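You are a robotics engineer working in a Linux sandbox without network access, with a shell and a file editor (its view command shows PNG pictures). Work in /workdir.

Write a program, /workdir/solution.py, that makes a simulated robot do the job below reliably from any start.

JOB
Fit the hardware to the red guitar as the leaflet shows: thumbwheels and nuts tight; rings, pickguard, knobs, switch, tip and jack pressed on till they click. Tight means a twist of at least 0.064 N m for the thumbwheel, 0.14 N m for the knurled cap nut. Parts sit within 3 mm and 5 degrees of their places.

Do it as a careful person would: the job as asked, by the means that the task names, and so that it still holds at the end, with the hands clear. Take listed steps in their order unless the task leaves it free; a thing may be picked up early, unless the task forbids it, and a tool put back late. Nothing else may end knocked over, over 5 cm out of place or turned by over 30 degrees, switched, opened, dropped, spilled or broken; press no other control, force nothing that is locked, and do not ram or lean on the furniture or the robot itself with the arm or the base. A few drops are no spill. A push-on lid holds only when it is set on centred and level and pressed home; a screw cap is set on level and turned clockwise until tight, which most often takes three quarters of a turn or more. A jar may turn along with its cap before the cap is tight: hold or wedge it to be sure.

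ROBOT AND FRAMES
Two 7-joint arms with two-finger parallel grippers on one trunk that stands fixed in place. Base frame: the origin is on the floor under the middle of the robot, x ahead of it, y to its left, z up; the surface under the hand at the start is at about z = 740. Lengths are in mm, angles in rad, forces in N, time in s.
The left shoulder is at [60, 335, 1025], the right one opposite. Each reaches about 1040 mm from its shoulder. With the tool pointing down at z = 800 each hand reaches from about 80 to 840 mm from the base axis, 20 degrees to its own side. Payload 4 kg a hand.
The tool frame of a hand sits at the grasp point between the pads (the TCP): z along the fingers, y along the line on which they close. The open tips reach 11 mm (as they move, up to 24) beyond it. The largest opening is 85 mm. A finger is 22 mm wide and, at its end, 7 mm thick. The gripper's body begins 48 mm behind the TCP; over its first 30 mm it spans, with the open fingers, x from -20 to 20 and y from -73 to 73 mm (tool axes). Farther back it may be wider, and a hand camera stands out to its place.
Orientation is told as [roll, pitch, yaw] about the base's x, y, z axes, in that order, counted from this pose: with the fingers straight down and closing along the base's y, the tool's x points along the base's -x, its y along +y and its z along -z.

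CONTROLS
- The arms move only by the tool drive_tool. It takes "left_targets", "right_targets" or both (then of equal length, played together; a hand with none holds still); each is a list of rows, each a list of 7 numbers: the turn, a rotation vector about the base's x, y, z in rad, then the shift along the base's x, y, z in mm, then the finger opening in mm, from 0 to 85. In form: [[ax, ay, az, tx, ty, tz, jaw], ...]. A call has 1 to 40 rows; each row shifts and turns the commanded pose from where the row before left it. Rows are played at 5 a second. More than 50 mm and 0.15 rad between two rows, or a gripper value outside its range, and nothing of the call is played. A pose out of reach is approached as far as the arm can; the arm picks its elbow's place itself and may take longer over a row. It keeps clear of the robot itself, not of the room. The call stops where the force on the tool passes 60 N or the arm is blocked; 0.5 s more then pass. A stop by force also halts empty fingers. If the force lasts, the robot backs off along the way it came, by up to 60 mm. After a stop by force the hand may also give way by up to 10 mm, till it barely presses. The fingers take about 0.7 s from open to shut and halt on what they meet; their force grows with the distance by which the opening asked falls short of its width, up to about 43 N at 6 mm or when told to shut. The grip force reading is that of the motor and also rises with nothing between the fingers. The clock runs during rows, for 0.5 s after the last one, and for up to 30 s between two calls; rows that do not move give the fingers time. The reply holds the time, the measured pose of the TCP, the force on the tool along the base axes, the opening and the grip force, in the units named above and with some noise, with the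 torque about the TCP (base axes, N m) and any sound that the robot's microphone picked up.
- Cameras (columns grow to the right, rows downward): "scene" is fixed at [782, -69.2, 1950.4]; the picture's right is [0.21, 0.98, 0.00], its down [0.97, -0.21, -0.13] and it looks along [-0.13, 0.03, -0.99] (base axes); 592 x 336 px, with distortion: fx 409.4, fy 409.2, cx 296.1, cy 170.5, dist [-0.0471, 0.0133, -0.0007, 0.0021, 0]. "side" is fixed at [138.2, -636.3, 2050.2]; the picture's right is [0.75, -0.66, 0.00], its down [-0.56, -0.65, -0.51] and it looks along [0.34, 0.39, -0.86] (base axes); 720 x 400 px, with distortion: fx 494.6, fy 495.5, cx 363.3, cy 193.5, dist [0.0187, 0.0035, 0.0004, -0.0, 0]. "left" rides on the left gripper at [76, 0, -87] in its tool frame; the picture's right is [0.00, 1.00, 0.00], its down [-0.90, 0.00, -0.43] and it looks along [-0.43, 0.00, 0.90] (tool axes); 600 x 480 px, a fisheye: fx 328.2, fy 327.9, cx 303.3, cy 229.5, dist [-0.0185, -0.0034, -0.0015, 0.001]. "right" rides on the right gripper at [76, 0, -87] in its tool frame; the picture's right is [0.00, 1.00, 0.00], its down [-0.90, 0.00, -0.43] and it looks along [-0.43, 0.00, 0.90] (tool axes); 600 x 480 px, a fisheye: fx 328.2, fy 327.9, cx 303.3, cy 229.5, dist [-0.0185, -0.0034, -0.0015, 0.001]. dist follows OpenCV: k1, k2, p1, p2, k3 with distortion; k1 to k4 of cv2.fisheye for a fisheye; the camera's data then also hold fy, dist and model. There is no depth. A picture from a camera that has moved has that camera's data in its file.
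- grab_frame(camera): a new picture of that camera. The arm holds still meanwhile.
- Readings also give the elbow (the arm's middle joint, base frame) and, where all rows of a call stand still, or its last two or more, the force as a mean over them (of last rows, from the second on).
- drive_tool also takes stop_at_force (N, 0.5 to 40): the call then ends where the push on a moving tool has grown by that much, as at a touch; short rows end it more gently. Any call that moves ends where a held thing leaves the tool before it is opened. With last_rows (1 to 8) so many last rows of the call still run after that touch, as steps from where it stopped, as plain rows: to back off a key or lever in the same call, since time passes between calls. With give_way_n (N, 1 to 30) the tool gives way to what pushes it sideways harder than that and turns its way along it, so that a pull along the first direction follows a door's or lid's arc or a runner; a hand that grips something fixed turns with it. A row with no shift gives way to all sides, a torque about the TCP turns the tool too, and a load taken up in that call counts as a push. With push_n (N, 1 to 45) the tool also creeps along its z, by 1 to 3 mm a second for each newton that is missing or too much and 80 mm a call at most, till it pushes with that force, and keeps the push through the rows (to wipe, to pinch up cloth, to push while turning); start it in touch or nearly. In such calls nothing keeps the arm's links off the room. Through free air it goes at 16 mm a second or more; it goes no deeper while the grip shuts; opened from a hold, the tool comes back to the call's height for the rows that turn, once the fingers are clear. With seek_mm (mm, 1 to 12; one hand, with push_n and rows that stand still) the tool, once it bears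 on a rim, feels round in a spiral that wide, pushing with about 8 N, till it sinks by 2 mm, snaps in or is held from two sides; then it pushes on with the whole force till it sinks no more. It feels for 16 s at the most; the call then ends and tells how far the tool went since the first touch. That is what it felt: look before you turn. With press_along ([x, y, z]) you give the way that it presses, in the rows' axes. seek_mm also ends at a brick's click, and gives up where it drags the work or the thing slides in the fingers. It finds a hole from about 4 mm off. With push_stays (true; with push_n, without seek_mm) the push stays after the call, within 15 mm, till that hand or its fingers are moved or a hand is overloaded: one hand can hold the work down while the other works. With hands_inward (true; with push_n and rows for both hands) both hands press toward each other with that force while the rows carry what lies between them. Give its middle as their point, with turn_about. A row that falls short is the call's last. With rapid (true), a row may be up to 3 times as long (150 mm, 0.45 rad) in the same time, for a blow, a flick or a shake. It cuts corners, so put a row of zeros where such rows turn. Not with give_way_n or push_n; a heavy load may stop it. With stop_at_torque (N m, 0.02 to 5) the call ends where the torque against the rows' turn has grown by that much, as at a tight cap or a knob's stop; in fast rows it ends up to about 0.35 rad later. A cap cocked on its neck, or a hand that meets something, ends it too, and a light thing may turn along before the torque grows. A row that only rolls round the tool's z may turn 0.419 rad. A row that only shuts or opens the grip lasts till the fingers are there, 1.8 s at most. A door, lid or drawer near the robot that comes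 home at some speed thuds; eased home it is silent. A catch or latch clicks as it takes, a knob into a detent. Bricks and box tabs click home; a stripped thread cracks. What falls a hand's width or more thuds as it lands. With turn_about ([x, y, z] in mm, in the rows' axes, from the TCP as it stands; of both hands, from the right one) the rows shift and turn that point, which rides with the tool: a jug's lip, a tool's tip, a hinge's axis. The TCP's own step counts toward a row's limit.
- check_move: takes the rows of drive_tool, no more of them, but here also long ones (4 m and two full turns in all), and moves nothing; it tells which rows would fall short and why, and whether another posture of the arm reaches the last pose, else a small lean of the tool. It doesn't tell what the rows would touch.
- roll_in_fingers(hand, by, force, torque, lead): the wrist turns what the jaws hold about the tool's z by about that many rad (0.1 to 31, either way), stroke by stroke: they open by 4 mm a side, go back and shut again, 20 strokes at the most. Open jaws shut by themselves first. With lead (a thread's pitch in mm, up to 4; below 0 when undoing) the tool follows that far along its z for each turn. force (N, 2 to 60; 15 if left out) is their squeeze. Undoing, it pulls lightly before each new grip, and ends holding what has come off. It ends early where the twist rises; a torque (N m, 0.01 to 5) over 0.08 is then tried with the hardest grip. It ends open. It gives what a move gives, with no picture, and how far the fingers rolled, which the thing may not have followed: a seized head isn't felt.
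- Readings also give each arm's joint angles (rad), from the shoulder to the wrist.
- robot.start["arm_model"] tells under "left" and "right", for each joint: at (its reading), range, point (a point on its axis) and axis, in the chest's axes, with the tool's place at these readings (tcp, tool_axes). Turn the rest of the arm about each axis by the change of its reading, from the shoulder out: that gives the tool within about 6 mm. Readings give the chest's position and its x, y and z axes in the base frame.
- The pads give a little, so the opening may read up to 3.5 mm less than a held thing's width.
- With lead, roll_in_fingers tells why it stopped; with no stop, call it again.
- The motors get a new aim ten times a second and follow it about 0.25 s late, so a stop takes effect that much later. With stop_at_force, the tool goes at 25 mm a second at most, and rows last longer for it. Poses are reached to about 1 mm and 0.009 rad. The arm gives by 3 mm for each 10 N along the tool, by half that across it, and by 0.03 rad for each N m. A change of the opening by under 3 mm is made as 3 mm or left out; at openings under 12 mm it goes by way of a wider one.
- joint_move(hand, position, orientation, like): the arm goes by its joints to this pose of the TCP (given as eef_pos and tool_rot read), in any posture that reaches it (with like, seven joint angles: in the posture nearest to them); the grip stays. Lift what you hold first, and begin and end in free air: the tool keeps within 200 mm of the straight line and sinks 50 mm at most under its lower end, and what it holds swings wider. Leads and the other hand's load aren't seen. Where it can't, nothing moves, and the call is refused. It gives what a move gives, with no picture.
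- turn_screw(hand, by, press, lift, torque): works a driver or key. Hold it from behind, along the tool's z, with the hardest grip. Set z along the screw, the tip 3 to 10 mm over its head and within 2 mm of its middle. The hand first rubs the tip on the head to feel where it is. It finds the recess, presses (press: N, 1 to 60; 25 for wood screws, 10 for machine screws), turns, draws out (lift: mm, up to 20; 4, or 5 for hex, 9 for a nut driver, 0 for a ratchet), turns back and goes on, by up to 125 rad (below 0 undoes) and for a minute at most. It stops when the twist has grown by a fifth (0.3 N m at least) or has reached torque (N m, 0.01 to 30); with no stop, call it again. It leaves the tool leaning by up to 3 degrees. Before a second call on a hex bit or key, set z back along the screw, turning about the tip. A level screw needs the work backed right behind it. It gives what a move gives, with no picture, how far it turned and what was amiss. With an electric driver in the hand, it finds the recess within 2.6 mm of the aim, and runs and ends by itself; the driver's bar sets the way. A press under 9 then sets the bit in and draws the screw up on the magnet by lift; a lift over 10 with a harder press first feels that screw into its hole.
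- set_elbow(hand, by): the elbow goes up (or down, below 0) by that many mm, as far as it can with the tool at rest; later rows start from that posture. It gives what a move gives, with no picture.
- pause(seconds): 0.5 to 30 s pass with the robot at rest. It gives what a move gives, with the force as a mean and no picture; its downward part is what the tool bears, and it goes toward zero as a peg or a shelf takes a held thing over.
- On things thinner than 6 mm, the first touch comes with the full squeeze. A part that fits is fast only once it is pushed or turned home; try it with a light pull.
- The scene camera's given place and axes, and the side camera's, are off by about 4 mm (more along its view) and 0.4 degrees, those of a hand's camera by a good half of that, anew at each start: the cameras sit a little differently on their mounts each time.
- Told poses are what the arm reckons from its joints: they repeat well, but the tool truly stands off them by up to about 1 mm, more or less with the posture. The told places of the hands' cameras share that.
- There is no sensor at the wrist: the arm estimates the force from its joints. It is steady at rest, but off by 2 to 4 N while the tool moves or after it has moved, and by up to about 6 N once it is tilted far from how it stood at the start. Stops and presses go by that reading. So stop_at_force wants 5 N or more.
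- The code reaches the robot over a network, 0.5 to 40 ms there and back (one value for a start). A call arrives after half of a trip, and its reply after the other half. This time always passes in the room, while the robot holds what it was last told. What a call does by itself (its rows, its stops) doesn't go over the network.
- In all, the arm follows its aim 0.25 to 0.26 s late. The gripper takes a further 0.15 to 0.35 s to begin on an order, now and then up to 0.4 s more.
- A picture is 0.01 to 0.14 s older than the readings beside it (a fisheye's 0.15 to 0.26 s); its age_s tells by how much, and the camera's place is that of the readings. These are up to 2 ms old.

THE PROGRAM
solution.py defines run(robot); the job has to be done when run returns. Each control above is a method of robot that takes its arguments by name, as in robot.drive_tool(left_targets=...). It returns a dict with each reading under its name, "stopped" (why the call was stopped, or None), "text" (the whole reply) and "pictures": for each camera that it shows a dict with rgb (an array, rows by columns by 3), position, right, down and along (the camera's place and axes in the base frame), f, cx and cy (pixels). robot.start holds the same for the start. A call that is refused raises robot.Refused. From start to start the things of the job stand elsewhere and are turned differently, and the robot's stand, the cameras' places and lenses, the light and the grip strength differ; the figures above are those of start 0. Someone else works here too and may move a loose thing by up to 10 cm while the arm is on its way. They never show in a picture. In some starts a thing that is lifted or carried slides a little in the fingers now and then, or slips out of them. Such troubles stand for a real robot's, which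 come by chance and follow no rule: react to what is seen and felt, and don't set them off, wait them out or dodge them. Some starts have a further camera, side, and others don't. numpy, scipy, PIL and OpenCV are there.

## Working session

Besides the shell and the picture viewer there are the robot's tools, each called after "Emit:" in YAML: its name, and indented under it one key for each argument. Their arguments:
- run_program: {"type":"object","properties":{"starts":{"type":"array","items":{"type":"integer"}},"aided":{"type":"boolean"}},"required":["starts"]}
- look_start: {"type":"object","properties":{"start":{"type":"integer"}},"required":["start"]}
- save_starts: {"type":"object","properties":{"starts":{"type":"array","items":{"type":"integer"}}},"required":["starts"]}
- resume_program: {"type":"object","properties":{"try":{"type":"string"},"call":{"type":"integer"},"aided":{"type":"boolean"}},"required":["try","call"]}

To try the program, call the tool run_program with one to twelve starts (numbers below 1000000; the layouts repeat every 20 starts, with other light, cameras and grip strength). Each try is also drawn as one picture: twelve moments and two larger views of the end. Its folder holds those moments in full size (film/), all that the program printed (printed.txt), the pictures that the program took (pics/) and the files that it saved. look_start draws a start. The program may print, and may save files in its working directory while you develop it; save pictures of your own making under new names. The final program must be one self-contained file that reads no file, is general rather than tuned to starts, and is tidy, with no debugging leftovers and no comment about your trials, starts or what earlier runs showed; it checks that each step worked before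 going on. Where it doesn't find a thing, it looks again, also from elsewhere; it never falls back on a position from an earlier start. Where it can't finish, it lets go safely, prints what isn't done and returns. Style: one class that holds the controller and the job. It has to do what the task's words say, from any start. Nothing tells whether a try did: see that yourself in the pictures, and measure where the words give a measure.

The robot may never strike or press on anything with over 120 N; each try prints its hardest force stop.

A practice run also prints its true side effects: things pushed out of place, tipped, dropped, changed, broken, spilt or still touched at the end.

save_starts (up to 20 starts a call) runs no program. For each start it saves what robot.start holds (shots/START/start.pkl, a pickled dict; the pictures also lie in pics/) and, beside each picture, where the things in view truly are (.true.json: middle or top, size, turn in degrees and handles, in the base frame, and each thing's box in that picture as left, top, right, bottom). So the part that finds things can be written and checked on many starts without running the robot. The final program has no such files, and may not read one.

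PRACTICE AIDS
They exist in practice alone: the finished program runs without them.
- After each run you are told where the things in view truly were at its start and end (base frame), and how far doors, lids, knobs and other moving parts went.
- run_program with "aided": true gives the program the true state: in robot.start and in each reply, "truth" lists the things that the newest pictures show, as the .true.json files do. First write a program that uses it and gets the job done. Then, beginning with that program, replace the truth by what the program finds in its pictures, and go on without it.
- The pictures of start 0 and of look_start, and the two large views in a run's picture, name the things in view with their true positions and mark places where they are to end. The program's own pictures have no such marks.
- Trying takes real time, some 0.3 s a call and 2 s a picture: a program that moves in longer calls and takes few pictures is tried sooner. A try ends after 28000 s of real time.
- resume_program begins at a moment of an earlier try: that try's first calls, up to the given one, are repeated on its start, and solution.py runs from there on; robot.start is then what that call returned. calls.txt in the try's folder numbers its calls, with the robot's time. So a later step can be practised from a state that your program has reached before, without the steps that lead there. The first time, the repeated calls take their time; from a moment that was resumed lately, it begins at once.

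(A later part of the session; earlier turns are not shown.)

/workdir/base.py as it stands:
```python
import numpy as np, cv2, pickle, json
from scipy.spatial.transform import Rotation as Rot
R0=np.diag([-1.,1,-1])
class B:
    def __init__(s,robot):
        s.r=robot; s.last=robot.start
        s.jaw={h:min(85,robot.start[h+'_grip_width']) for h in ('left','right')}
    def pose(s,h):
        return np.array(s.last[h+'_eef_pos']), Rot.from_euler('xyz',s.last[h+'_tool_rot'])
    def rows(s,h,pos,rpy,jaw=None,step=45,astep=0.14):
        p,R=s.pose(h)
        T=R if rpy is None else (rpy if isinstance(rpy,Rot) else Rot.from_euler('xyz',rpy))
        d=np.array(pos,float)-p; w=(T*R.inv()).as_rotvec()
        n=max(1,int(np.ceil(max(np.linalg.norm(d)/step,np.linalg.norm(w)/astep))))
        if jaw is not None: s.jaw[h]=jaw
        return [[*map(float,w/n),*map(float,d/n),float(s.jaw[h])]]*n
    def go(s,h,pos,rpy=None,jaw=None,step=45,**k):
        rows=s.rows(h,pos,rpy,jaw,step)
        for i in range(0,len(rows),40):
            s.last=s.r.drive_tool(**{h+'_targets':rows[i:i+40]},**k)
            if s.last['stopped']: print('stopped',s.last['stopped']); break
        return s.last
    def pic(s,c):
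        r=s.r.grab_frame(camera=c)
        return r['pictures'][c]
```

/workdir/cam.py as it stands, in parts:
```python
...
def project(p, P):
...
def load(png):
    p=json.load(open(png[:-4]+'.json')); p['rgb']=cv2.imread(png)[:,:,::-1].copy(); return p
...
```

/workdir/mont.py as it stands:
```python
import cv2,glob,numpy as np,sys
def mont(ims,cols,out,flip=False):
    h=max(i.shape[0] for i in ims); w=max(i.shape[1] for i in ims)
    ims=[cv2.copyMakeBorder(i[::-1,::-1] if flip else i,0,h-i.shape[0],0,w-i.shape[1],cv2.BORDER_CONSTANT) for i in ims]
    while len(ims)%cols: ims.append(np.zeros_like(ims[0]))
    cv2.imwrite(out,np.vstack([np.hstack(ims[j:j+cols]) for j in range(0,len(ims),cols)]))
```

View /workdir/v/a.png

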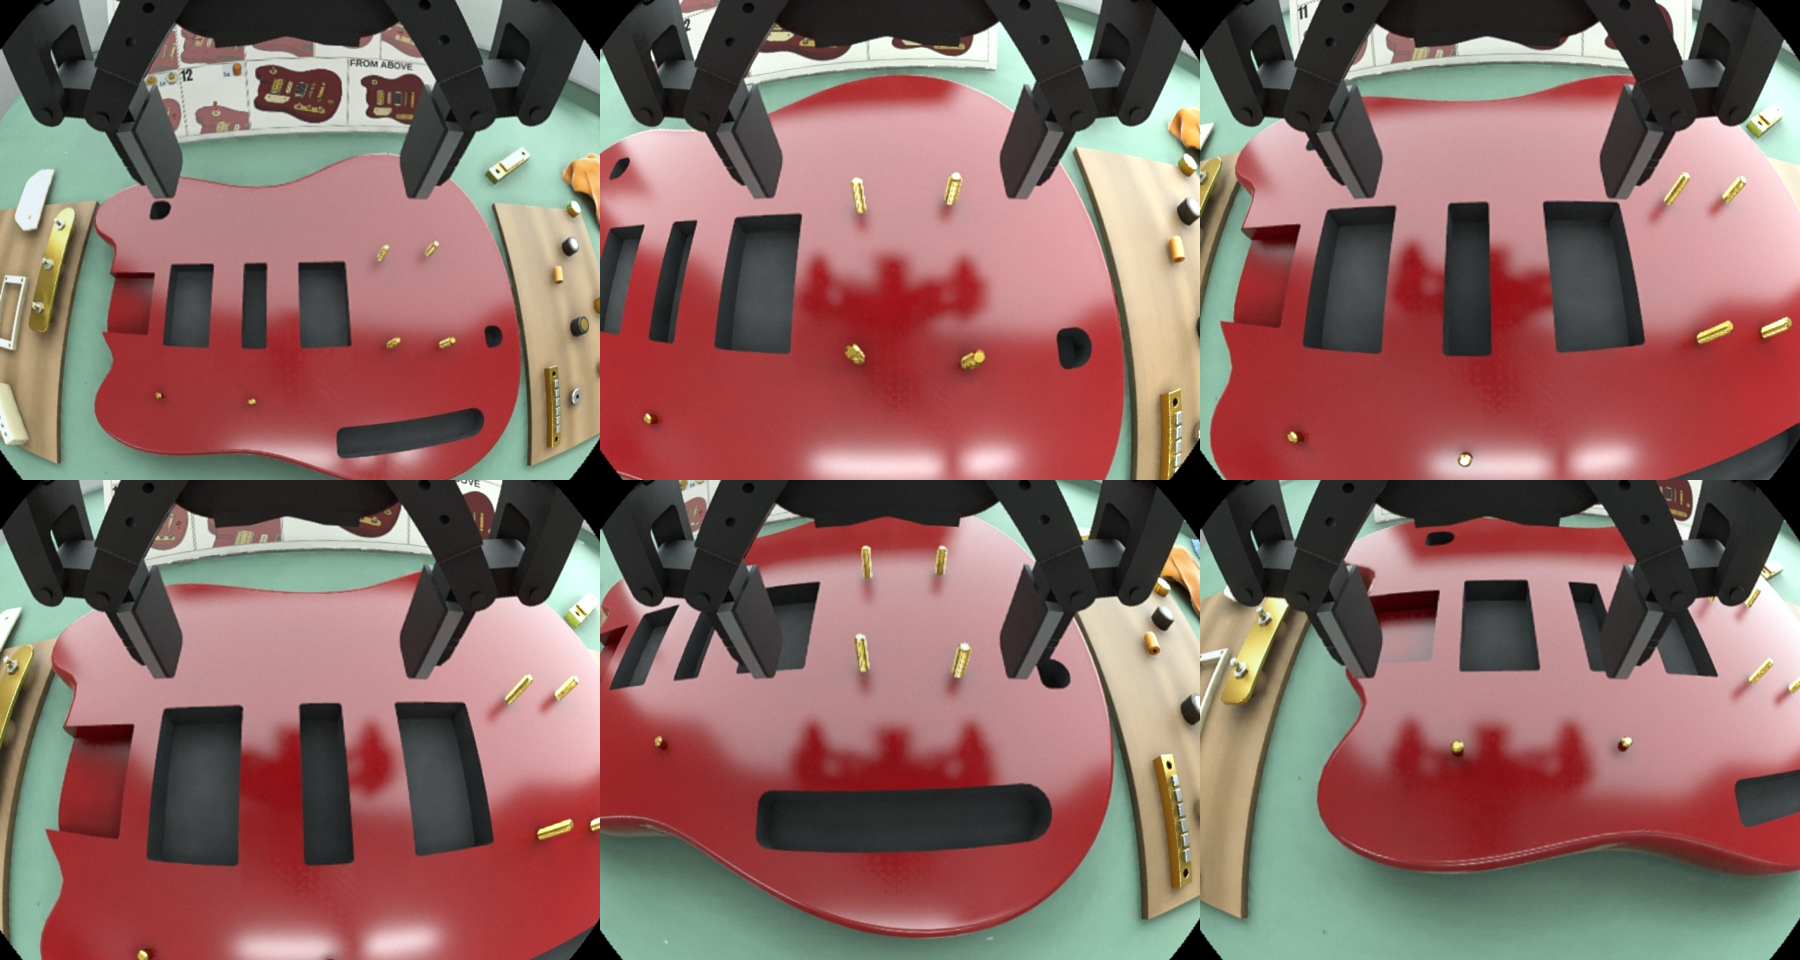

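View /workdir/v/b.png

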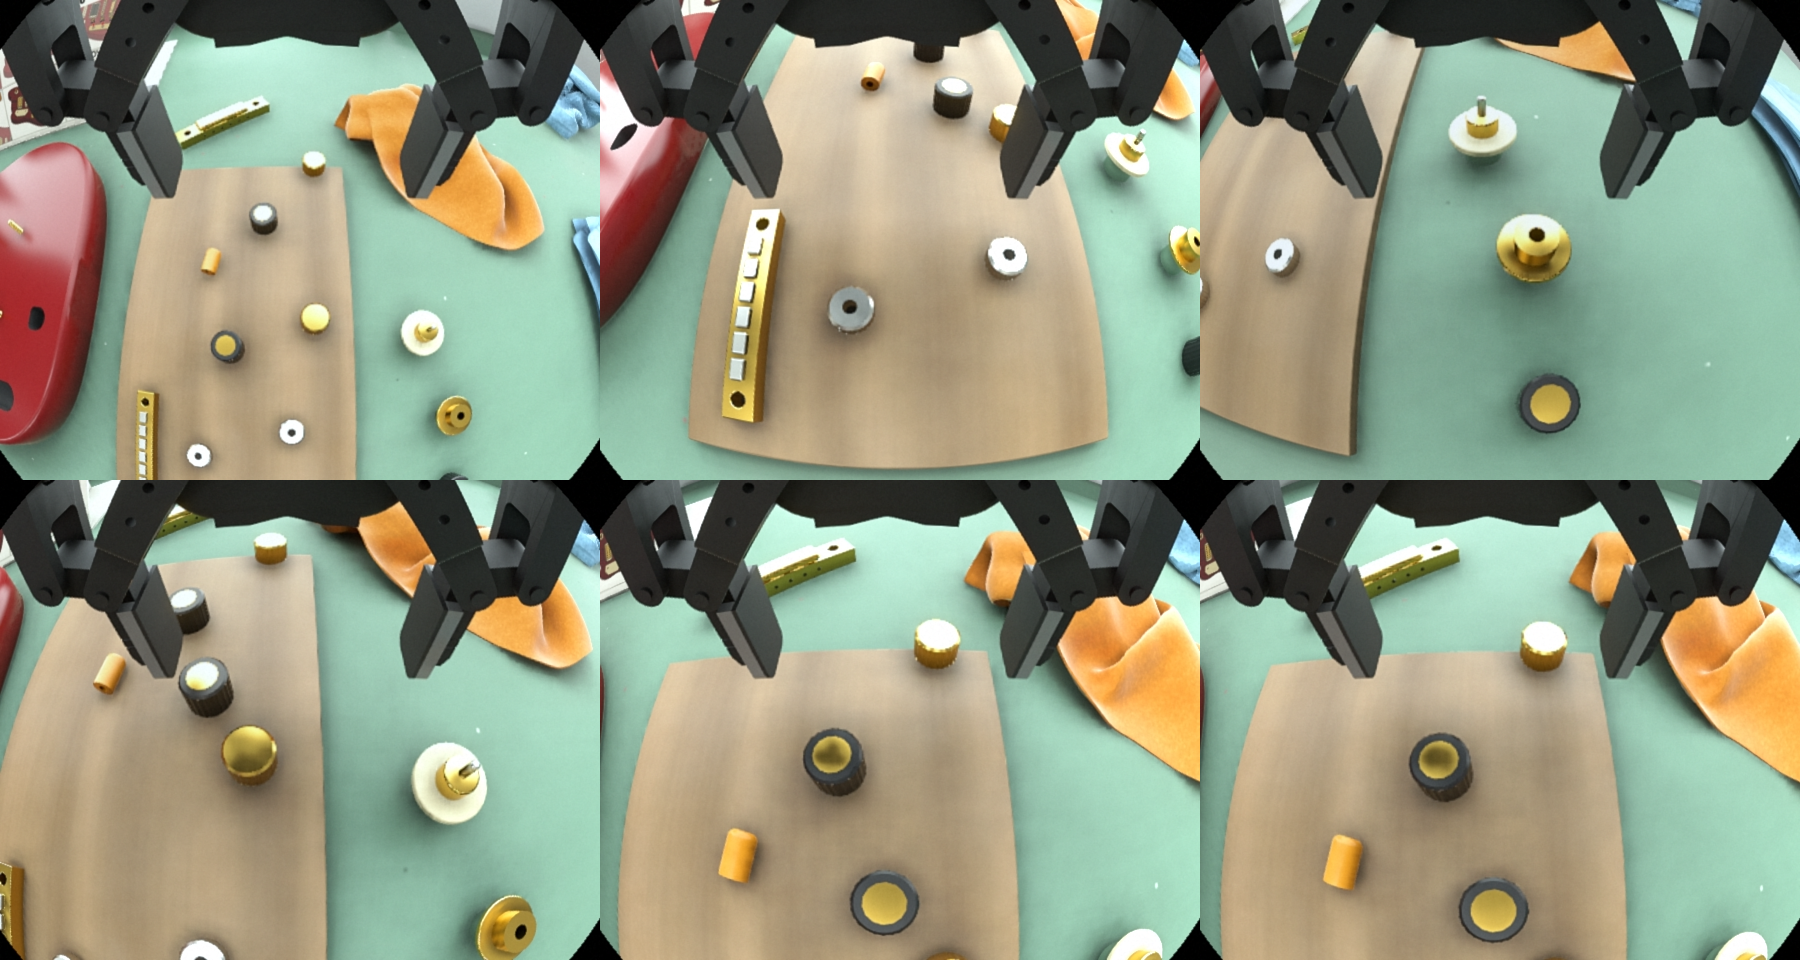

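View /workdir/v/c.png

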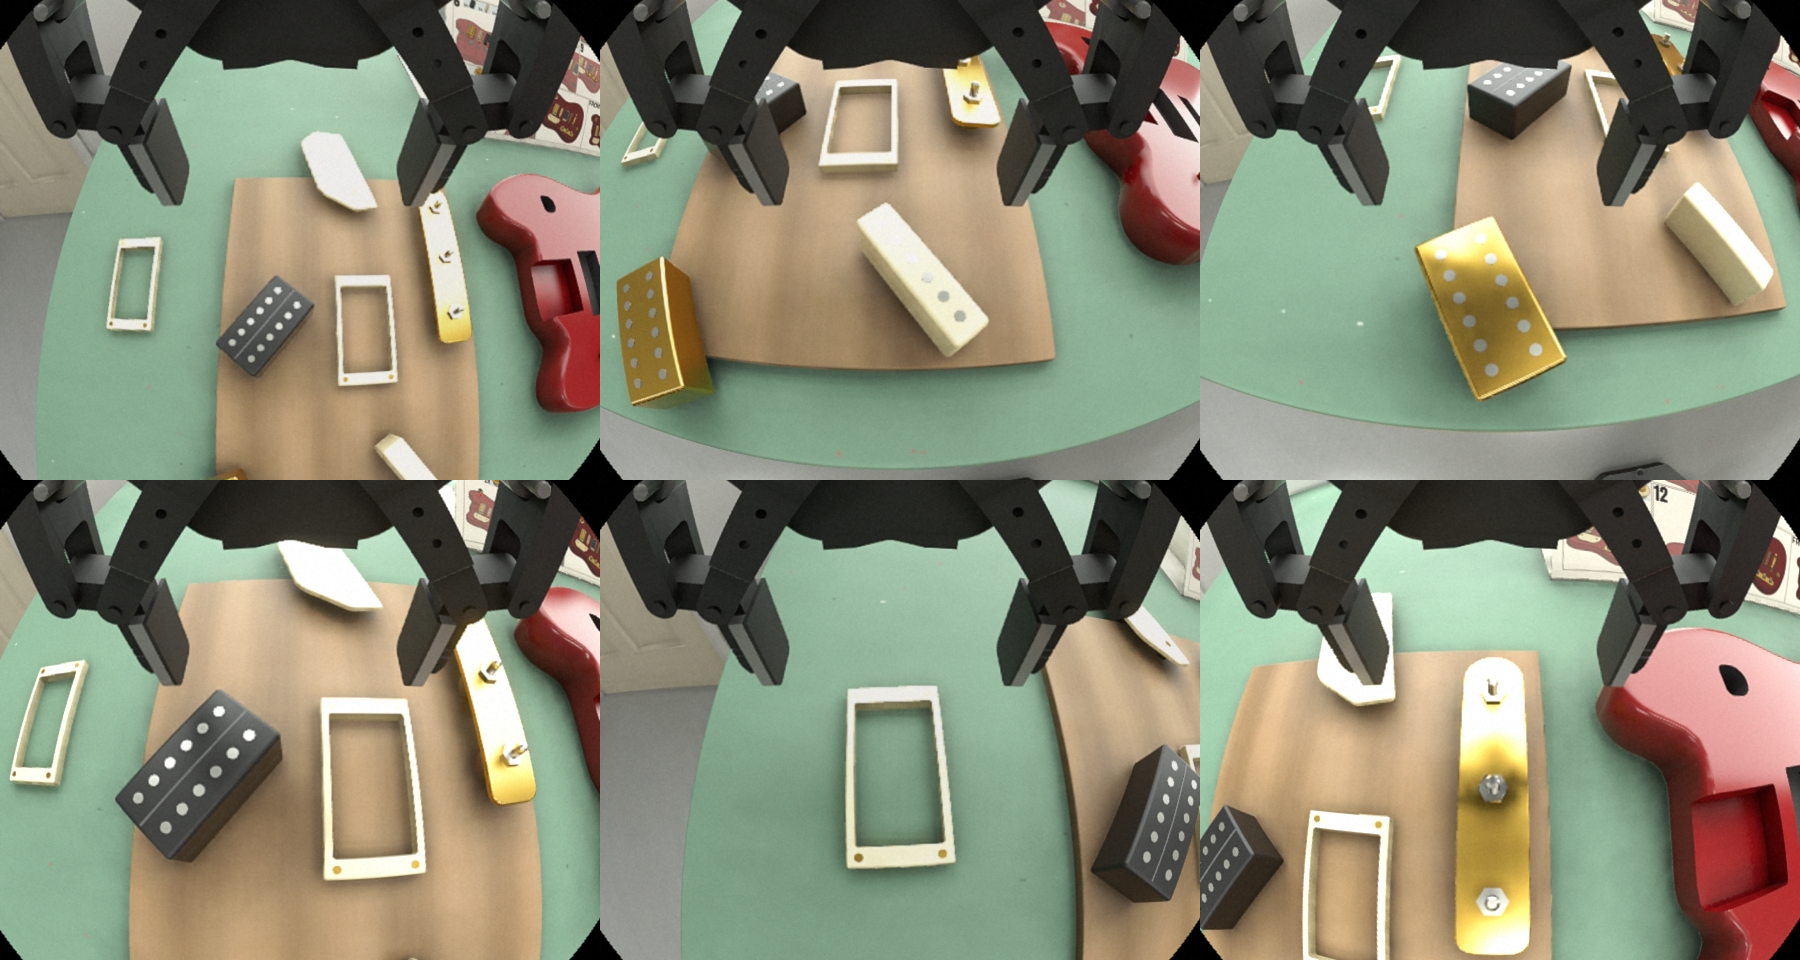

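```bash
cd /workdir; python3 -c "
import importlib
for m in ['torch','sklearn','numba','skimage','matplotlib','mujoco','jax']:
    print(m, importlib.util.find_spec(m) is not None)
" 2>&1 | tail -8; which gcc cc g++; cat > t1.py <<'EOF'
def run(robot):
    b=B(robot)
    def show(t):
        r=b.last; print(t,r['clock'],r['right_eef_pos'],r['right_tool_rot'],r['right_contact_force'],r['right_grip_width'],r['stopped'])
    b.go('left',[423,400,1073],[0,0,0])
    b.go('right',[600,-400,850],[0,0,0]); show('go')
    for i in range(3):
        b.last=robot.drive_tool(right_targets=[[0,0,0,0,0,0,85]]); show('zero')
    for i in range(6):
        b.go('right',[600,-400,850],[0,0,0]); show('corr')
    for i in range(6):
        b.last=robot.drive_tool(right_targets=[[0,0,0,0.2,0,0,85]]); show('x+.2')
    for i in range(4):
        b.last=robot.drive_tool(right_targets=[[0,0,0,-0.2,0,0,85]]); show('x-.2')
    for i in range(4):
        b.last=robot.drive_tool(right_targets=[[0,0,0,0,2,0,85]]); show('y+2')
    for w in (85,70,50,30,15,0):
        b.go('right',[590,-630,790],[0,0,0],w)
        b.last=robot.drive_tool(right_targets=[[0,0,0,0,0,0,w]]*3); show('at')
        robot.grab_frame(camera='right')
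        b.go('right',[590,-630,768 if w<60 else 762],[0,0,0],w)
        b.last=robot.drive_tool(right_targets=[[0,0,0,0,0,-0.7,w]]*25,stop_at_force=6); show('touch %d'%w)
        b.last=robot.pause(seconds=0.5); show('   pause')
    print(b.last['text'])
    for p in [(560,-500+250+60,830),(676,-60,830),(676,-170,830),(556,-140,830),(676,-13,830)]:
        b.go('right',[*b.pose('right')[0][:2],860],[0,0,0],0)
        b.go('right',[*p[:2],860],[0,0,0],0)
        b.go('right',p,[0,0,0],0)
        b.last=robot.drive_tool(right_targets=[[0,0,0,0,0,-1.5,0]]*40,stop_at_force=6); show('touch')
    b.go('right',[*b.pose('right')[0][:2],860],[0,0,0],0)
    print(robot.check_move(right_targets=[[0,0,0,300,0,0,0]]))
EOF
cat base.py t1.py > solution.py
```

```text
Traceback (most recent call last):
  File "<string>", line 4, in <module>
    print(m, importlib.util.find_spec(m) is not None)
             ^^^^^^^^^^^^^^
AttributeError: module 'importlib' has no attribute 'util'which: no gcc in (/usr/local/sbin:/usr/local/bin:/usr/sbin:/usr/bin:/sbin:/bin)
which: no cc in (/usr/local/sbin:/usr/local/bin:/usr/sbin:/usr/bin:/sbin:/bin)
which: no g++ in (/usr/local/sbin:/usr/local/bin:/usr/sbin:/usr/bin:/sbin:/bin)
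```

Emit:
run_program:
  starts: [0]

```text
start 0: the program ran to its end; ended at 110 s after 83 calls; force stops 0; side effects: none; picture: runs/005_start0/film.png
truly, at the start (base frame, mm): painted guitar middle [676.0, -52.0, 773.0], turned -89.0 degrees; covered pickup middle [501.0, 391.0, 763.0], turned 115.0 degrees; twin-coil pickup middle [653.0, 370.0, 763.0], turned -128.0 degrees; slim pickup middle [534.0, 260.0, 763.0], turned -54.0 degrees; control plate middle [711.0, 218.0, 764.0], turned 0.0 degrees; saddle bridge middle [556.0, -325.0, 755.0], turned -90.0 degrees; tailpiece bar middle [876.0, -352.0, 748.0], turned -148.0 degrees; pickup ring middle [692.0, 498.0, 744.0], turned -87.0 degrees; pickup ring middle [654.0, 292.0, 752.0], turned -90.0 degrees; control knob middle [639.0, -385.0, 756.0], turned -90.0 degrees; control knob middle [743.0, -406.0, 756.0], turned -174.0 degrees; control knob middle [522.0, -551.0, 748.0], turned 158.0 degrees; pickguard middle [813.0, 311.0, 752.0], turned -166.0 degrees; thumbwheel middle [558.0, -366.0, 752.0], turned 158.0 degrees; knurled cap nut middle [803.0, -448.0, 755.0], turned -134.0 degrees; thumbwheel middle [580.0, -430.0, 752.0], turned -153.0 degrees
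truly, at the end (base frame, mm): painted guitar middle [676.0, -52.0, 773.0], turned -89.0 degrees; covered pickup middle [501.0, 391.0, 763.0], turned 115.0 degrees; twin-coil pickup middle [653.0, 370.0, 763.0], turned -128.0 degrees; slim pickup middle [534.0, 260.0, 763.0], turned -54.0 degrees; control plate middle [711.0, 218.0, 764.0], turned 0.0 degrees; saddle bridge middle [556.0, -325.0, 755.0], turned -90.0 degrees; tailpiece bar middle [876.0, -352.0, 748.0], turned -148.0 degrees; pickup ring middle [692.0, 498.0, 744.0], turned -87.0 degrees; pickup ring middle [654.0, 292.0, 752.0], turned -90.0 degrees; control knob middle [639.0, -385.0, 756.0], turned -90.0 degrees; control knob middle [743.0, -406.0, 756.0], turned -174.0 degrees; control knob middle [522.0, -551.0, 748.0], turned 158.0 degrees; pickguard middle [813.0, 311.0, 752.0], turned -166.0 degrees; thumbwheel middle [558.0, -366.0, 752.0], turned 158.0 degrees; knurled cap nut middle [803.0, -448.0, 755.0], turned -134.0 degrees; thumbwheel middle [580.0, -430.0, 752.0], turned -153.0 degrees
ow's line, as far along as the tool got
   pause 69.7 [590.1, -630.3, 764.1] [0.002, 0.005, 0.005] [-0.1, 0.4, 0.6] 0.0 None
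clock: 69.7
left_eef_pos: [422.8, 400.1, 1073.1]
left_tool_rot: [0.0, 0.0, 0.002]
left_contact_force: [-1.3, 1.1, 0.8]
left_mean force: [-1.23, 0.91, 0.87]
left_wrist_torque: [-0.08, -0.18, 0.03]
left_grip_width: 85.3
left_grasp_force: 0.1
left_joint angles: [-1.011, 0.29, -1.07, 1.59, 0.257, 1.415, 3.06]
left_elbow: [112.9, 432.1, 1430.0]
right_eef_pos: [590.1, -630.3, 764.1]
right_tool_rot: [0.002, 0.005, 0.005]
right_contact_force: [-0.1, 0.4, 0.6]
right_mean force: [-0.09, 0.46, 0.64]
right_wrist_torque: [-0.23, -0.07, -0.02]
right_grip_width: 0.0
right_grasp_force: 31.9
right_joint angles: [-0.942, 1.276, -1.115, 1.159, 1.101, 1.304, 3.065]
right_elbow: [288.9, -659.1, 1153.1]
chest position: [0.2, 0.2, 1024.8]
chest axes: [[1.0, 0.0, 0.0], [0.0, 1.0, 0.0], [0.0, 0.0, 1.0]]
touch 78.4 [559.0, -188.7, 807.8] [0.002, 0.007, 0.005] [0.6, 0.4, 0.6] 0.0 stopped in row 19 (right hand): the force on the tool changed by as much as was asked; the commanded pose now lies on the row's line, as far along as the tool got
touch 87.1 [676.0, -60.1, 807.3] [0.002, 0.005, 0.0] [-0.7, 0.6, 1.5] 0.0 stopped in row 19 (right hand): the force on the tool changed by as much as was asked; the commanded pose now lies on the row's line, as far along as the tool got
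touch 94.2 [675.6, -170.1, 808.0] [-0.002, -0.002, 0.003] [-0.4, -0.3, 1.4] 0.0 stopped in row 19 (right hand): the force on the tool changed by as much as was asked; the commanded pose now lies on the row's line, as far along as the tool got
touch 101.3 [555.6, -138.7, 807.8] [0.005, 0.002, -0.005] [0.1, 0.9, 0.5] 0.0 stopped in row 18 (right hand): the force on the tool changed by as much as was asked; the commanded pose now lies on the row's line, as far along as the tool got
touch 108.9 [676.0, -13.3, 808.1] [0.004, 0.002, -0.002] [-0.2, 0.2, 1.0] 0.0 stopped in row 19 (right hand): the force on the tool changed by as much as was asked; the commanded pose now lies on the row's line, as far along as the tool got
{'stopped': None, 'text': 'right hand would fall short: row 1 (row 1: joint 4 at its end (1 is at the shoulder); short by 267.0 mm and 0.0 rad; no clear posture reaches the last pose from here)', 'right hand would fall short': 'row 1 (row 1: joint 4 at its end (1 is at the shoulder); short by 267.0 mm and 0.0 rad; no clear posture reaches the last pose from here)', 'pictures': {}}
```

```bash
cd /workdir; cat runs/005*/printed.txt | cut -c1-700 | grep -v "^left"
```

```text
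go 4.5 [600.3, -398.7, 850.9] [0.0, 0.0, 0.003] [0.2, 0.0, 0.1] 85.3 None
zero 6.0 [599.9, -400.1, 849.7] [0.0, 0.002, 0.003] [0.5, 0.1, 0.2] 85.3 None
zero 6.7 [599.9, -399.9, 849.8] [0.0, 0.002, 0.003] [0.6, 0.1, 0.2] 85.3 None
zero 7.4 [599.9, -399.8, 849.8] [0.0, 0.002, 0.003] [0.6, 0.3, 0.2] 85.3 None
corr 8.1 [599.9, -399.8, 849.7] [0.0, 0.002, -0.005] [0.5, 0.2, 0.2] 85.3 None
corr 8.8 [599.8, -400.0, 850.0] [-0.002, -0.007, 0.004] [0.6, 0.4, 0.8] 85.3 None
corr 9.5 [599.9, -399.8, 850.0] [0.0, 0.0, -0.005] [0.7, 0.7, 0.8] 85.3 None
corr 10.2 [600.0, -400.0, 850.1] [0.0, 0.0, 0.004] [0.5, 0.8, 0.9] 85.3 None
corr 10.9 [599.9, -399.9, 849.9] [0.0, 0.0, 0.004] [0.5, 0.9, 0.9] 85.3 None
corr 11.6 [600.5, -400.1, 850.0] [0.0, 0.002, -0.005] [0.1, 0.7, 0.3] 85.3 None
x+.2 12.3 [600.6, -400.3, 850.4] [0.0, 0.0, -0.005] [0.2, 0.6, 0.3] 85.3 None
x+.2 13.0 [600.6, -400.3, 850.4] [0.0, 0.0, -0.005] [0.1, 0.5, 0.3] 85.3 None
x+.2 13.7 [600.6, -400.3, 850.3] [0.0, 0.002, -0.005] [0.1, 0.5, 0.4] 85.3 None
x+.2 14.4 [601.3, -400.1, 850.3] [0.0, 0.002, -0.005] [0.5, 0.1, 0.7] 85.3 None
x+.2 15.2 [601.3, -400.2, 850.6] [0.0, 0.0, -0.005] [0.6, -0.1, 0.7] 85.3 None
x+.2 15.9 [601.3, -400.3, 850.6] [0.0, 0.0, -0.005] [0.5, 0.0, 0.7] 85.3 None
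x-.2 16.6 [601.3, -400.3, 850.6] [0.0, 0.0, -0.005] [0.6, 0.0, 0.6] 85.3 None
x-.2 17.3 [601.3, -400.3, 850.6] [0.0, 0.0, -0.005] [0.5, 0.0, 0.7] 85.3 None
x-.2 18.0 [601.3, -400.2, 850.6] [0.0, 0.0, -0.005] [0.6, -0.2, 0.7] 85.3 None
x-.2 18.7 [601.3, -400.3, 850.6] [0.0, 0.0, -0.005] [0.6, 0.0, 0.6] 85.3 None
y+2 19.4 [600.8, -398.0, 850.3] [0.0, 0.002, -0.003] [0.9, -0.2, 0.3] 85.3 None
y+2 20.1 [601.2, -396.1, 850.7] [0.0, 0.0, -0.003] [0.5, 0.6, 0.5] 85.3 None
y+2 20.8 [601.0, -394.6, 850.9] [0.0, 0.0, -0.003] [0.3, 0.1, -0.1] 85.3 None
y+2 21.5 [601.4, -392.6, 850.5] [0.0, 0.002, -0.005] [-0.2, -0.3, -0.2] 85.3 None
at 25.9 [589.3, -630.2, 789.3] [0.0, 0.0, -0.003] [0.3, 0.5, 0.2] 85.3 None
touch 85 31.9 [590.7, -629.5, 751.0] [0.0, 0.0, 0.005] [-0.2, 0.8, 2.4] 85.3 stopped in row 24 (right hand): the force on the tool changed by as much as was asked; the commanded pose now lies on the row's line, as far along as the tool got
   pause 32.9 [590.8, -629.5, 751.0] [0.0, 0.0, 0.005] [0.0, 0.6, 2.0] 85.3 None
at 35.3 [589.5, -630.1, 790.0] [0.0, 0.0, -0.003] [-0.2, -0.2, -0.1] 70.5 None
touch 70 39.6 [590.0, -630.6, 756.3] [0.0, 0.0, 0.003] [0.3, 0.0, 1.4] 70.5 stopped in row 15 (right hand): the force on the tool changed by as much as was asked; the commanded pose now lies on the row's line, as far along as the tool got
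   pause 40.6 [590.1, -630.5, 756.3] [0.0, 0.0, 0.005] [0.3, -0.1, 1.0] 70.5 None
at 42.9 [589.8, -629.8, 789.4] [0.0, 0.0, -0.004] [-0.9, 0.5, 0.9] 50.4 None
touch 50 47.4 [590.2, -629.8, 760.8] [0.0, 0.0, -0.004] [0.3, 0.3, 1.5] 50.4 stopped in row 16 (right hand): the force on the tool changed by as much as was asked; the commanded pose now lies on the row's line, as far along as the tool got
   pause 48.4 [590.4, -630.0, 760.8] [0.0, 0.0, -0.004] [0.4, 0.0, 1.1] 50.4 None
at 50.7 [589.5, -629.7, 789.6] [0.0, 0.0, 0.003] [0.1, 0.5, 0.5] 30.4 None
touch 30 54.5 [590.3, -630.0, 763.6] [0.0, 0.0, 0.002] [-0.5, 0.8, 0.4] 30.4 stopped in row 13 (right hand): the force on the tool changed by as much as was asked; the commanded pose now lies on the row's line, as far along as the tool got
   pause 55.5 [590.4, -630.0, 763.6] [0.0, 0.0, 0.002] [-0.6, 0.8, 0.0] 30.4 None
at 57.8 [590.1, -630.1, 789.4] [0.002, 0.002, 0.003] [1.0, 0.2, -0.3] 15.1 None
touch 15 61.4 [589.7, -630.1, 764.3] [0.0, -0.003, -0.003] [0.0, 0.7, 1.9] 15.1 stopped in row 12 (right hand): the force on the tool changed by as much as was asked; the commanded pose now lies on the row's line, as far along as the tool got
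   pause 62.4 [589.8, -630.2, 764.3] [0.0, -0.003, -0.003] [0.1, 0.7, 1.5] 15.1 None
at 64.7 [589.9, -630.1, 789.3] [0.0, -0.003, -0.003] [0.4, 1.4, 0.8] 0.0 None
touch 0 68.7 [589.9, -630.3, 764.1] [0.002, 0.005, 0.005] [-0.2, 0.4, 1.1] 0.0 stopped in row 14 (right hand): the force on the tool changed by as much as was asked; the commanded pose now lies on the row's line, as far along as the tool got
   pause 69.7 [590.1, -630.3, 764.1] [0.002, 0.005, 0.005] [-0.1, 0.4, 0.6] 0.0 None
clock: 69.7
right_eef_pos: [590.1, -630.3, 764.1]
right_tool_rot: [0.002, 0.005, 0.005]
right_contact_force: [-0.1, 0.4, 0.6]
right_mean force: [-0.09, 0.46, 0.64]
right_wrist_torque: [-0.23, -0.07, -0.02]
right_grip_width: 0.0
right_grasp_force: 31.9
right_joint angles: [-0.942, 1.276, -1.115, 1.159, 1.101, 1.304, 3.065]
right_elbow: [288.9, -659.1, 1153.1]
chest position: [0.2, 0.2, 1024.8]
chest axes: [[1.0, 0.0, 0.0], [0.0, 1.0, 0.0], [0.0, 0.0, 1.0]]
touch 78.4 [559.0, -188.7, 807.8] [0.002, 0.007, 0.005] [0.6, 0.4, 0.6] 0.0 stopped in row 19 (right hand): the force on the tool changed by as much as was asked; the commanded pose now lies on the row's line, as far along as the tool got
touch 87.1 [676.0, -60.1, 807.3] [0.002, 0.005, 0.0] [-0.7, 0.6, 1.5] 0.0 stopped in row 19 (right hand): the force on the tool changed by as much as was asked; the commanded pose now lies on the row's line, as far along as the tool got
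touch 94.2 [675.6, -170.1, 808.0] [-0.002, -0.002, 0.003] [-0.4, -0.3, 1.4] 0.0 stopped in row 19 (right hand): the force on the tool changed by as much as was asked; the commanded pose now lies on the row's line, as far along as the tool got
touch 101.3 [555.6, -138.7, 807.8] [0.005, 0.002, -0.005] [0.1, 0.9, 0.5] 0.0 stopped in row 18 (right hand): the force on the tool changed by as much as was asked; the commanded pose now lies on the row's line, as far along as the tool got
touch 108.9 [676.0, -13.3, 808.1] [0.004, 0.002, -0.002] [-0.2, 0.2, 1.0] 0.0 stopped in row 19 (right hand): the force on the tool changed by as much as was asked; the commanded pose now lies on the row's line, as far along as the tool got
{'stopped': None, 'text': 'right hand would fall short: row 1 (row 1: joint 4 at its end (1 is at the shoulder); short by 267.0 mm and 0.0 rad; no clear posture reaches the last pose from here)', 'right hand would fall short': 'row 1 (row 1: joint 4 at its end (1 is at the shoulder); short by 267.0 mm and 0.0 rad; no clear posture reaches the last pose from here)', 'pictures': {}}
```

```bash
cd /workdir
python3 -c "
import json,glob,numpy as np
L=[];R=[]
for i in range(20):
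    th={}
    for f in glob.glob(f'shots/{i}/pics/*.true.json'):
        for t in json.load(open(f))['things']:
            th[(t['name'],tuple(t['centre']))]=t
    g=[t for t in th.values() if 'guitar' in t['name']][0]; gc=np.array(g['centre'][:2])
    far=[]
    for t in th.values():
        if t is g: continue
        c=np.array(t['centre'][:2]); d=c-gc
        (L if d[1]>0 else R).append(d)
        r=np.linalg.norm(c-[60,335*np.sign(d[1])])
        if r>690 or r<260: far.append((t['name'],int(r)))
    D=lambda p,s:int(np.linalg.norm(gc+p-[60,335*s]))
    print(i,gc,g['yaw'],'switch L/R',D([92,145],1),D([92,145],-1),'posts R/L',D([42,-90],-1),D([42,-90],1),'plate L/R',D([-112,-100],1),D([-112,-50],-1),'twin L',D([0,-40],1),far)
print(np.min(L,0),np.max(L,0),np.min(R,0),np.max(R,0))
"
```

```text
0 [676. -52.] -89.0 switch L/R 748 827 posts R/L 685 812 plate L/R 700 555 twin L 749 [('tailpiece bar', 816), ('pickguard', 753), ('knurled cap nut', 751)]
1 [465. -98.] -88.0 switch L/R 574 626 posts R/L 470 687 plate L/R 608 347 twin L 622 [('covered pickup', 256), ('twin-coil pickup', 246)]
2 [594.  41.] -87.0 switch L/R 643 814 posts R/L 643 692 plate L/R 577 533 twin L 629 [('control plate', 807), ('tailpiece bar', 770)]
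3 [635.  40.] -87.0 switch L/R 683 845 posts R/L 679 727 plate L/R 608 565 twin L 665 [('covered pickup', 707), ('pickguard', 748), ('knurled cap nut', 711)]
4 [625.  -3.] -90.0 switch L/R 684 811 posts R/L 653 742 plate L/R 630 533 twin L 679 [('pickup ring', 811), ('control knob', 724)]
5 [585.  47.] -89.0 switch L/R 633 811 posts R/L 637 681 plate L/R 566 529 twin L 619 [('pickup ring', 787), ('thumbwheel', 691)]
6 [623. -47.] -89.0 switch L/R 696 785 posts R/L 636 767 plate L/R 660 509 twin L 703 [('pickup ring', 795)]
7 [644.  96.] -89.0 switch L/R 682 888 posts R/L 712 707 plate L/R 581 606 twin L 647 [('saddle bridge', 758), ('tailpiece bar', 733), ('control knob', 774), ('pickguard', 815)]
8 [440. 115.] -90.0 switch L/R 477 759 posts R/L 554 523 plate L/R 417 481 twin L 460 [('saddle bridge', 253)]
9 [515.  45.] -91.0 switch L/R 565 758 posts R/L 575 625 plate L/R 519 475 twin L 562 [('pickguard', 738)]
10 [606.  99.] -90.0 switch L/R 644 861 posts R/L 681 672 plate L/R 548 579 twin L 611 [('pickguard', 725)]
11 [508.  45.] -89.0 switch L/R 559 753 posts R/L 569 620 plate L/R 514 470 twin L 556 [('pickguard', 716)]
12 [537. -42.] -91.0 switch L/R 614 718 posts R/L 557 698 plate L/R 600 438 twin L 633 []
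13 [448.  55.] -94.0 switch L/R 498 718 posts R/L 524 567 plate L/R 469 437 twin L 502 []
14 [646. -56.] -90.0 switch L/R 721 799 posts R/L 655 791 plate L/R 682 526 twin L 727 [('slim pickup', 891), ('pickguard', 690), ('knurled cap nut', 712)]
15 [533.   8.] -93.0 switch L/R 593 746 posts R/L 573 662 plate L/R 559 464 twin L 598 []
16 [536.  92.] -91.0 switch L/R 576 806 posts R/L 617 615 plate L/R 500 524 twin L 553 []
17 [491. 110.] -92.0 switch L/R 529 788 posts R/L 591 568 plate L/R 455 507 twin L 505 []
18 [653.  -2.] -97.0 switch L/R 711 835 posts R/L 679 765 plate L/R 649 558 twin L 702 [('pickup ring', 702), ('control knob', 819), ('pickguard', 845), ('thumbwheel', 812)]
19 [446. 104.] -90.0 switch L/R 485 754 posts R/L 552 535 plate L/R 429 475 twin L 471 [('twin-coil pickup', 246)]
[-199.  214.] [300. 569.] [-158. -541.] [ 235. -258.]
```

```bash
cd /workdir; python3 -c "
from cam import *
from mont import *
def orth(p,c,yaw,z,hx,hy,res):
    xs=np.arange(-hx,hx,res)+res/2; ys=np.arange(hy,-hy,-res)-res/2
    X,Y=np.meshgrid(xs,ys); a=np.radians(yaw)
    P=np.c_[c[0]+np.cos(a)*X.ravel()-np.sin(a)*Y.ravel(),c[1]+np.sin(a)*X.ravel()+np.cos(a)*Y.ravel(),np.full(X.size,z)]
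    uv=project(p,P).reshape(*X.shape,2).astype(np.float32)
    return cv2.remap(p['rgb'],uv[...,0],uv[...,1],cv2.INTER_CUBIC)[:,:,::-1].copy()
p=load('runs/004_start0/pics/003_right.png')
im=orth(p,(676,-52),-89,784,220,170,1/3)
for x in range(-200,201,50):
    cv2.line(im,(660+3*x,0),(660+3*x,1020),(255,255,0),1); cv2.putText(im,str(x),(662+3*x,12),0,0.45,(0,255,255))
for y in range(-150,151,50):
    cv2.line(im,(0,510-3*y),(1320,510-3*y),(255,255,0),1); cv2.putText(im,str(y),(2,508-3*y),0,0.45,(0,255,255))
cv2.imwrite('v/a.png',im)
"
```

```text
(no output)
```

View /workdir/v/a.png

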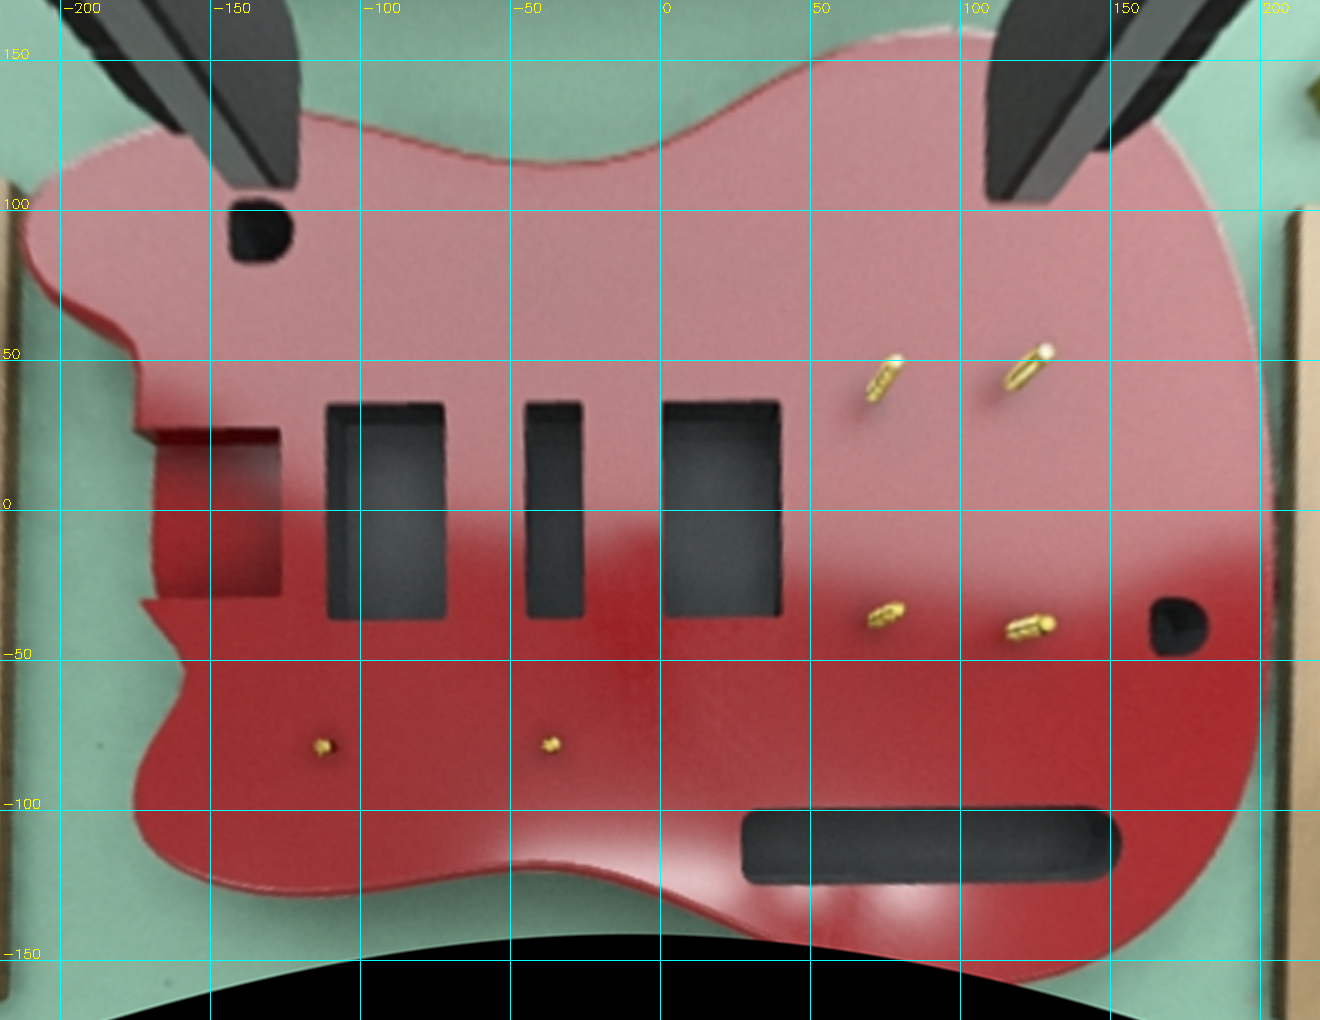

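```bash
cd /workdir; cat > base.py <<'EOF'
import numpy as np, cv2, pickle, json
from scipy.spatial.transform import Rotation as Rot
DOWN=np.diag([-1.,1,-1])
SIDE={'left':1,'right':-1}
def turn(v): return Rot.from_rotvec(v).as_matrix()
def frame(p=(0,0,0),R=np.eye(3)):
    T=np.eye(4); T[:3,:3]=R; T[:3,3]=p; return T
def tool(p,yaw=0.,pitch=0.): return frame(p,turn([0,0,yaw])@turn([0,-pitch,0])@DOWN)
def lean_spin(R):
    z=R[:,2]; a=np.cross([0,0,-1.],z); s=np.linalg.norm(a)
    lean=a/max(s,1e-9)*np.arctan2(s,-z[2])
    M=turn(-lean)@R@DOWN
    return lean,np.arctan2(M[1,0],M[0,0])
def posture(hand,T):
    s=SIDE[hand]; z=T[:3,2]
    W=T[:3,3]-309.5*z-[60,335*s,1025]
    d=np.linalg.norm(W)
    bend=np.arccos(np.clip((d*d-421**2-314**2)/(2*421*314),-1,1))
    A=421+314*np.cos(bend); B=314*np.sin(bend)*np.cos(.72); C=314*np.sin(bend)*np.sin(.72)
    r=np.sqrt(max(W[0]**2+W[1]**2-C*C,1))
    pol=np.arctan2(r,W[2])-np.arctan2(B,A); az=np.arctan2(W[1],W[0])+s*np.arctan2(C,r)
    E=421*np.array([np.sin(pol)*np.cos(az),np.sin(pol)*np.sin(az),np.cos(pol)])
    f=(W-E)/np.linalg.norm(W-E)
    return d,np.arccos(f@z),np.arctan2(f@T[:3,1],-f@T[:3,0])
class B:
    def __init__(s,robot):
        s.r=robot; s.last=robot.start
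        s.jaw={h:85. for h in SIDE}
        s.aim={h:s.pose(h) for h in SIDE}
        s.log=[]
    def pose(s,h):
        return frame(s.last[h+'_eef_pos'],Rot.from_euler('xyz',s.last[h+'_tool_rot']).as_matrix()@DOWN)
    def path(s,h,T,step=48):
        A=s.aim[h]; l0,s0=lean_spin(A[:3,:3]); l1,s1=lean_spin(T[:3,:3])
        wrap=lambda a:(a+np.pi)%(2*np.pi)-np.pi
        at=lambda t,ds:frame(A[:3,3]+t*(T[:3,3]-A[:3,3]),turn(l0+t*(l1-l0))@turn([0,0,s0+t*ds])@DOWN)
        ds=wrap(s1-s0)
        q=np.unwrap([posture(h,at(t,ds))[2] for t in np.linspace(0,1,9)])
        q7=s.last[h+'_joint angles'][6]*SIDE[h]
        end=q7+(q[-1]-q[0])*SGN
        if abs(end)>np.pi+0.1: ds+=np.sign(end)*2*np.pi*SGN2
        n=int(np.ceil(max(np.linalg.norm(T[:3,3]-A[:3,3])/step,np.hypot(np.linalg.norm(l1-l0),ds)/0.14,1)))
        return [at(t,ds) for t in np.linspace(0,1,n+1)]
    def go(s,h,T,jaw=None,step=48,settle=2,**k):
        if jaw is not None: s.jaw[h]=float(jaw)
        P=s.path(h,T,step)+[T]*settle
        rows=[[*map(float,Rot.from_matrix(b[:3,:3]@a[:3,:3].T).as_rotvec()),*map(float,b[:3,3]-a[:3,3]),s.jaw[h]] for a,b in zip(P,P[1:])]
        s.aim[h]=T
        for i in range(0,len(rows),40):
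            s.last=s.r.drive_tool(**{h+'_targets':rows[i:i+40]},**k)
            if s.last['stopped']: print('stopped',s.last['stopped']); s.aim[h]=s.pose(h); break
        e=np.linalg.norm(s.pose(h)[:3,3]-s.aim[h][:3,3])
        if e>3: print('SHORT',e,s.last['text'].split('\n')[-1]); s.aim[h]=s.pose(h)
        return s.last
    def pic(s,c,tag=''):
        p=s.r.grab_frame(camera=c)['pictures'][c]
        p=dict(p); p['tag']=tag; p['cam']=c
        if c in SIDE: p['tool']=s.pose(c); p['jaw']=s.last[c+'_grip_width']; p['q']=s.last[c+'_joint angles']
        s.log.append(p); return p
    def save(s): pickle.dump(s.log,open('log.pkl','wb'))
SGN=1; SGN2=1
EOF
python3 -c "
from base import *
D=[('right',(680,-50,950),2.58,1.721),('right',(620,40,830),2.302,1.377),('right',(600,-530,790),3.019,1.068),('right',(600,-380,790),2.723,.991),('left',(560,270,810),2.471,.934),('left',(690,330,810),2.779,1.241),('left',(680,350,920),2.848,1.436)]
for h,p,q7,q6 in D: print(h,q7,q6,posture(h,tool(p)),posture(h,tool(p,0.1))[2])
"
```

```text
right 2.58 1.721 (np.float64(721.5367281019033), np.float64(1.725692073499866), np.float64(0.5709254608398572)) 0.4709254608398572
right 2.302 1.377 (np.float64(683.619228810893), np.float64(1.390150398698941), np.float64(0.857049390007037)) 0.757049390007037
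right 3.019 1.068 (np.float64(578.9432182865604), np.float64(1.055880564109842), np.float64(0.12490435275925453)) 0.024904352759254525
right 2.723 0.991 (np.float64(546.9691490385907), np.float64(0.984889459417765), np.float64(0.43443196435882614)) 0.3344319643588261
left 2.471 0.934 (np.float64(512.9865982654908), np.float64(0.9371666784250642), np.float64(-0.663299135404017)) -0.7632991354040171
left 2.779 1.241 (np.float64(637.0676965597926), np.float64(1.22395913474197), np.float64(-0.3744157423301474)) -0.47441574233014744
left 2.848 1.436 (np.float64(653.0277559185367), np.float64(1.4173796620610433), np.float64(-0.2782871296951136)) -0.37828712969511363
```

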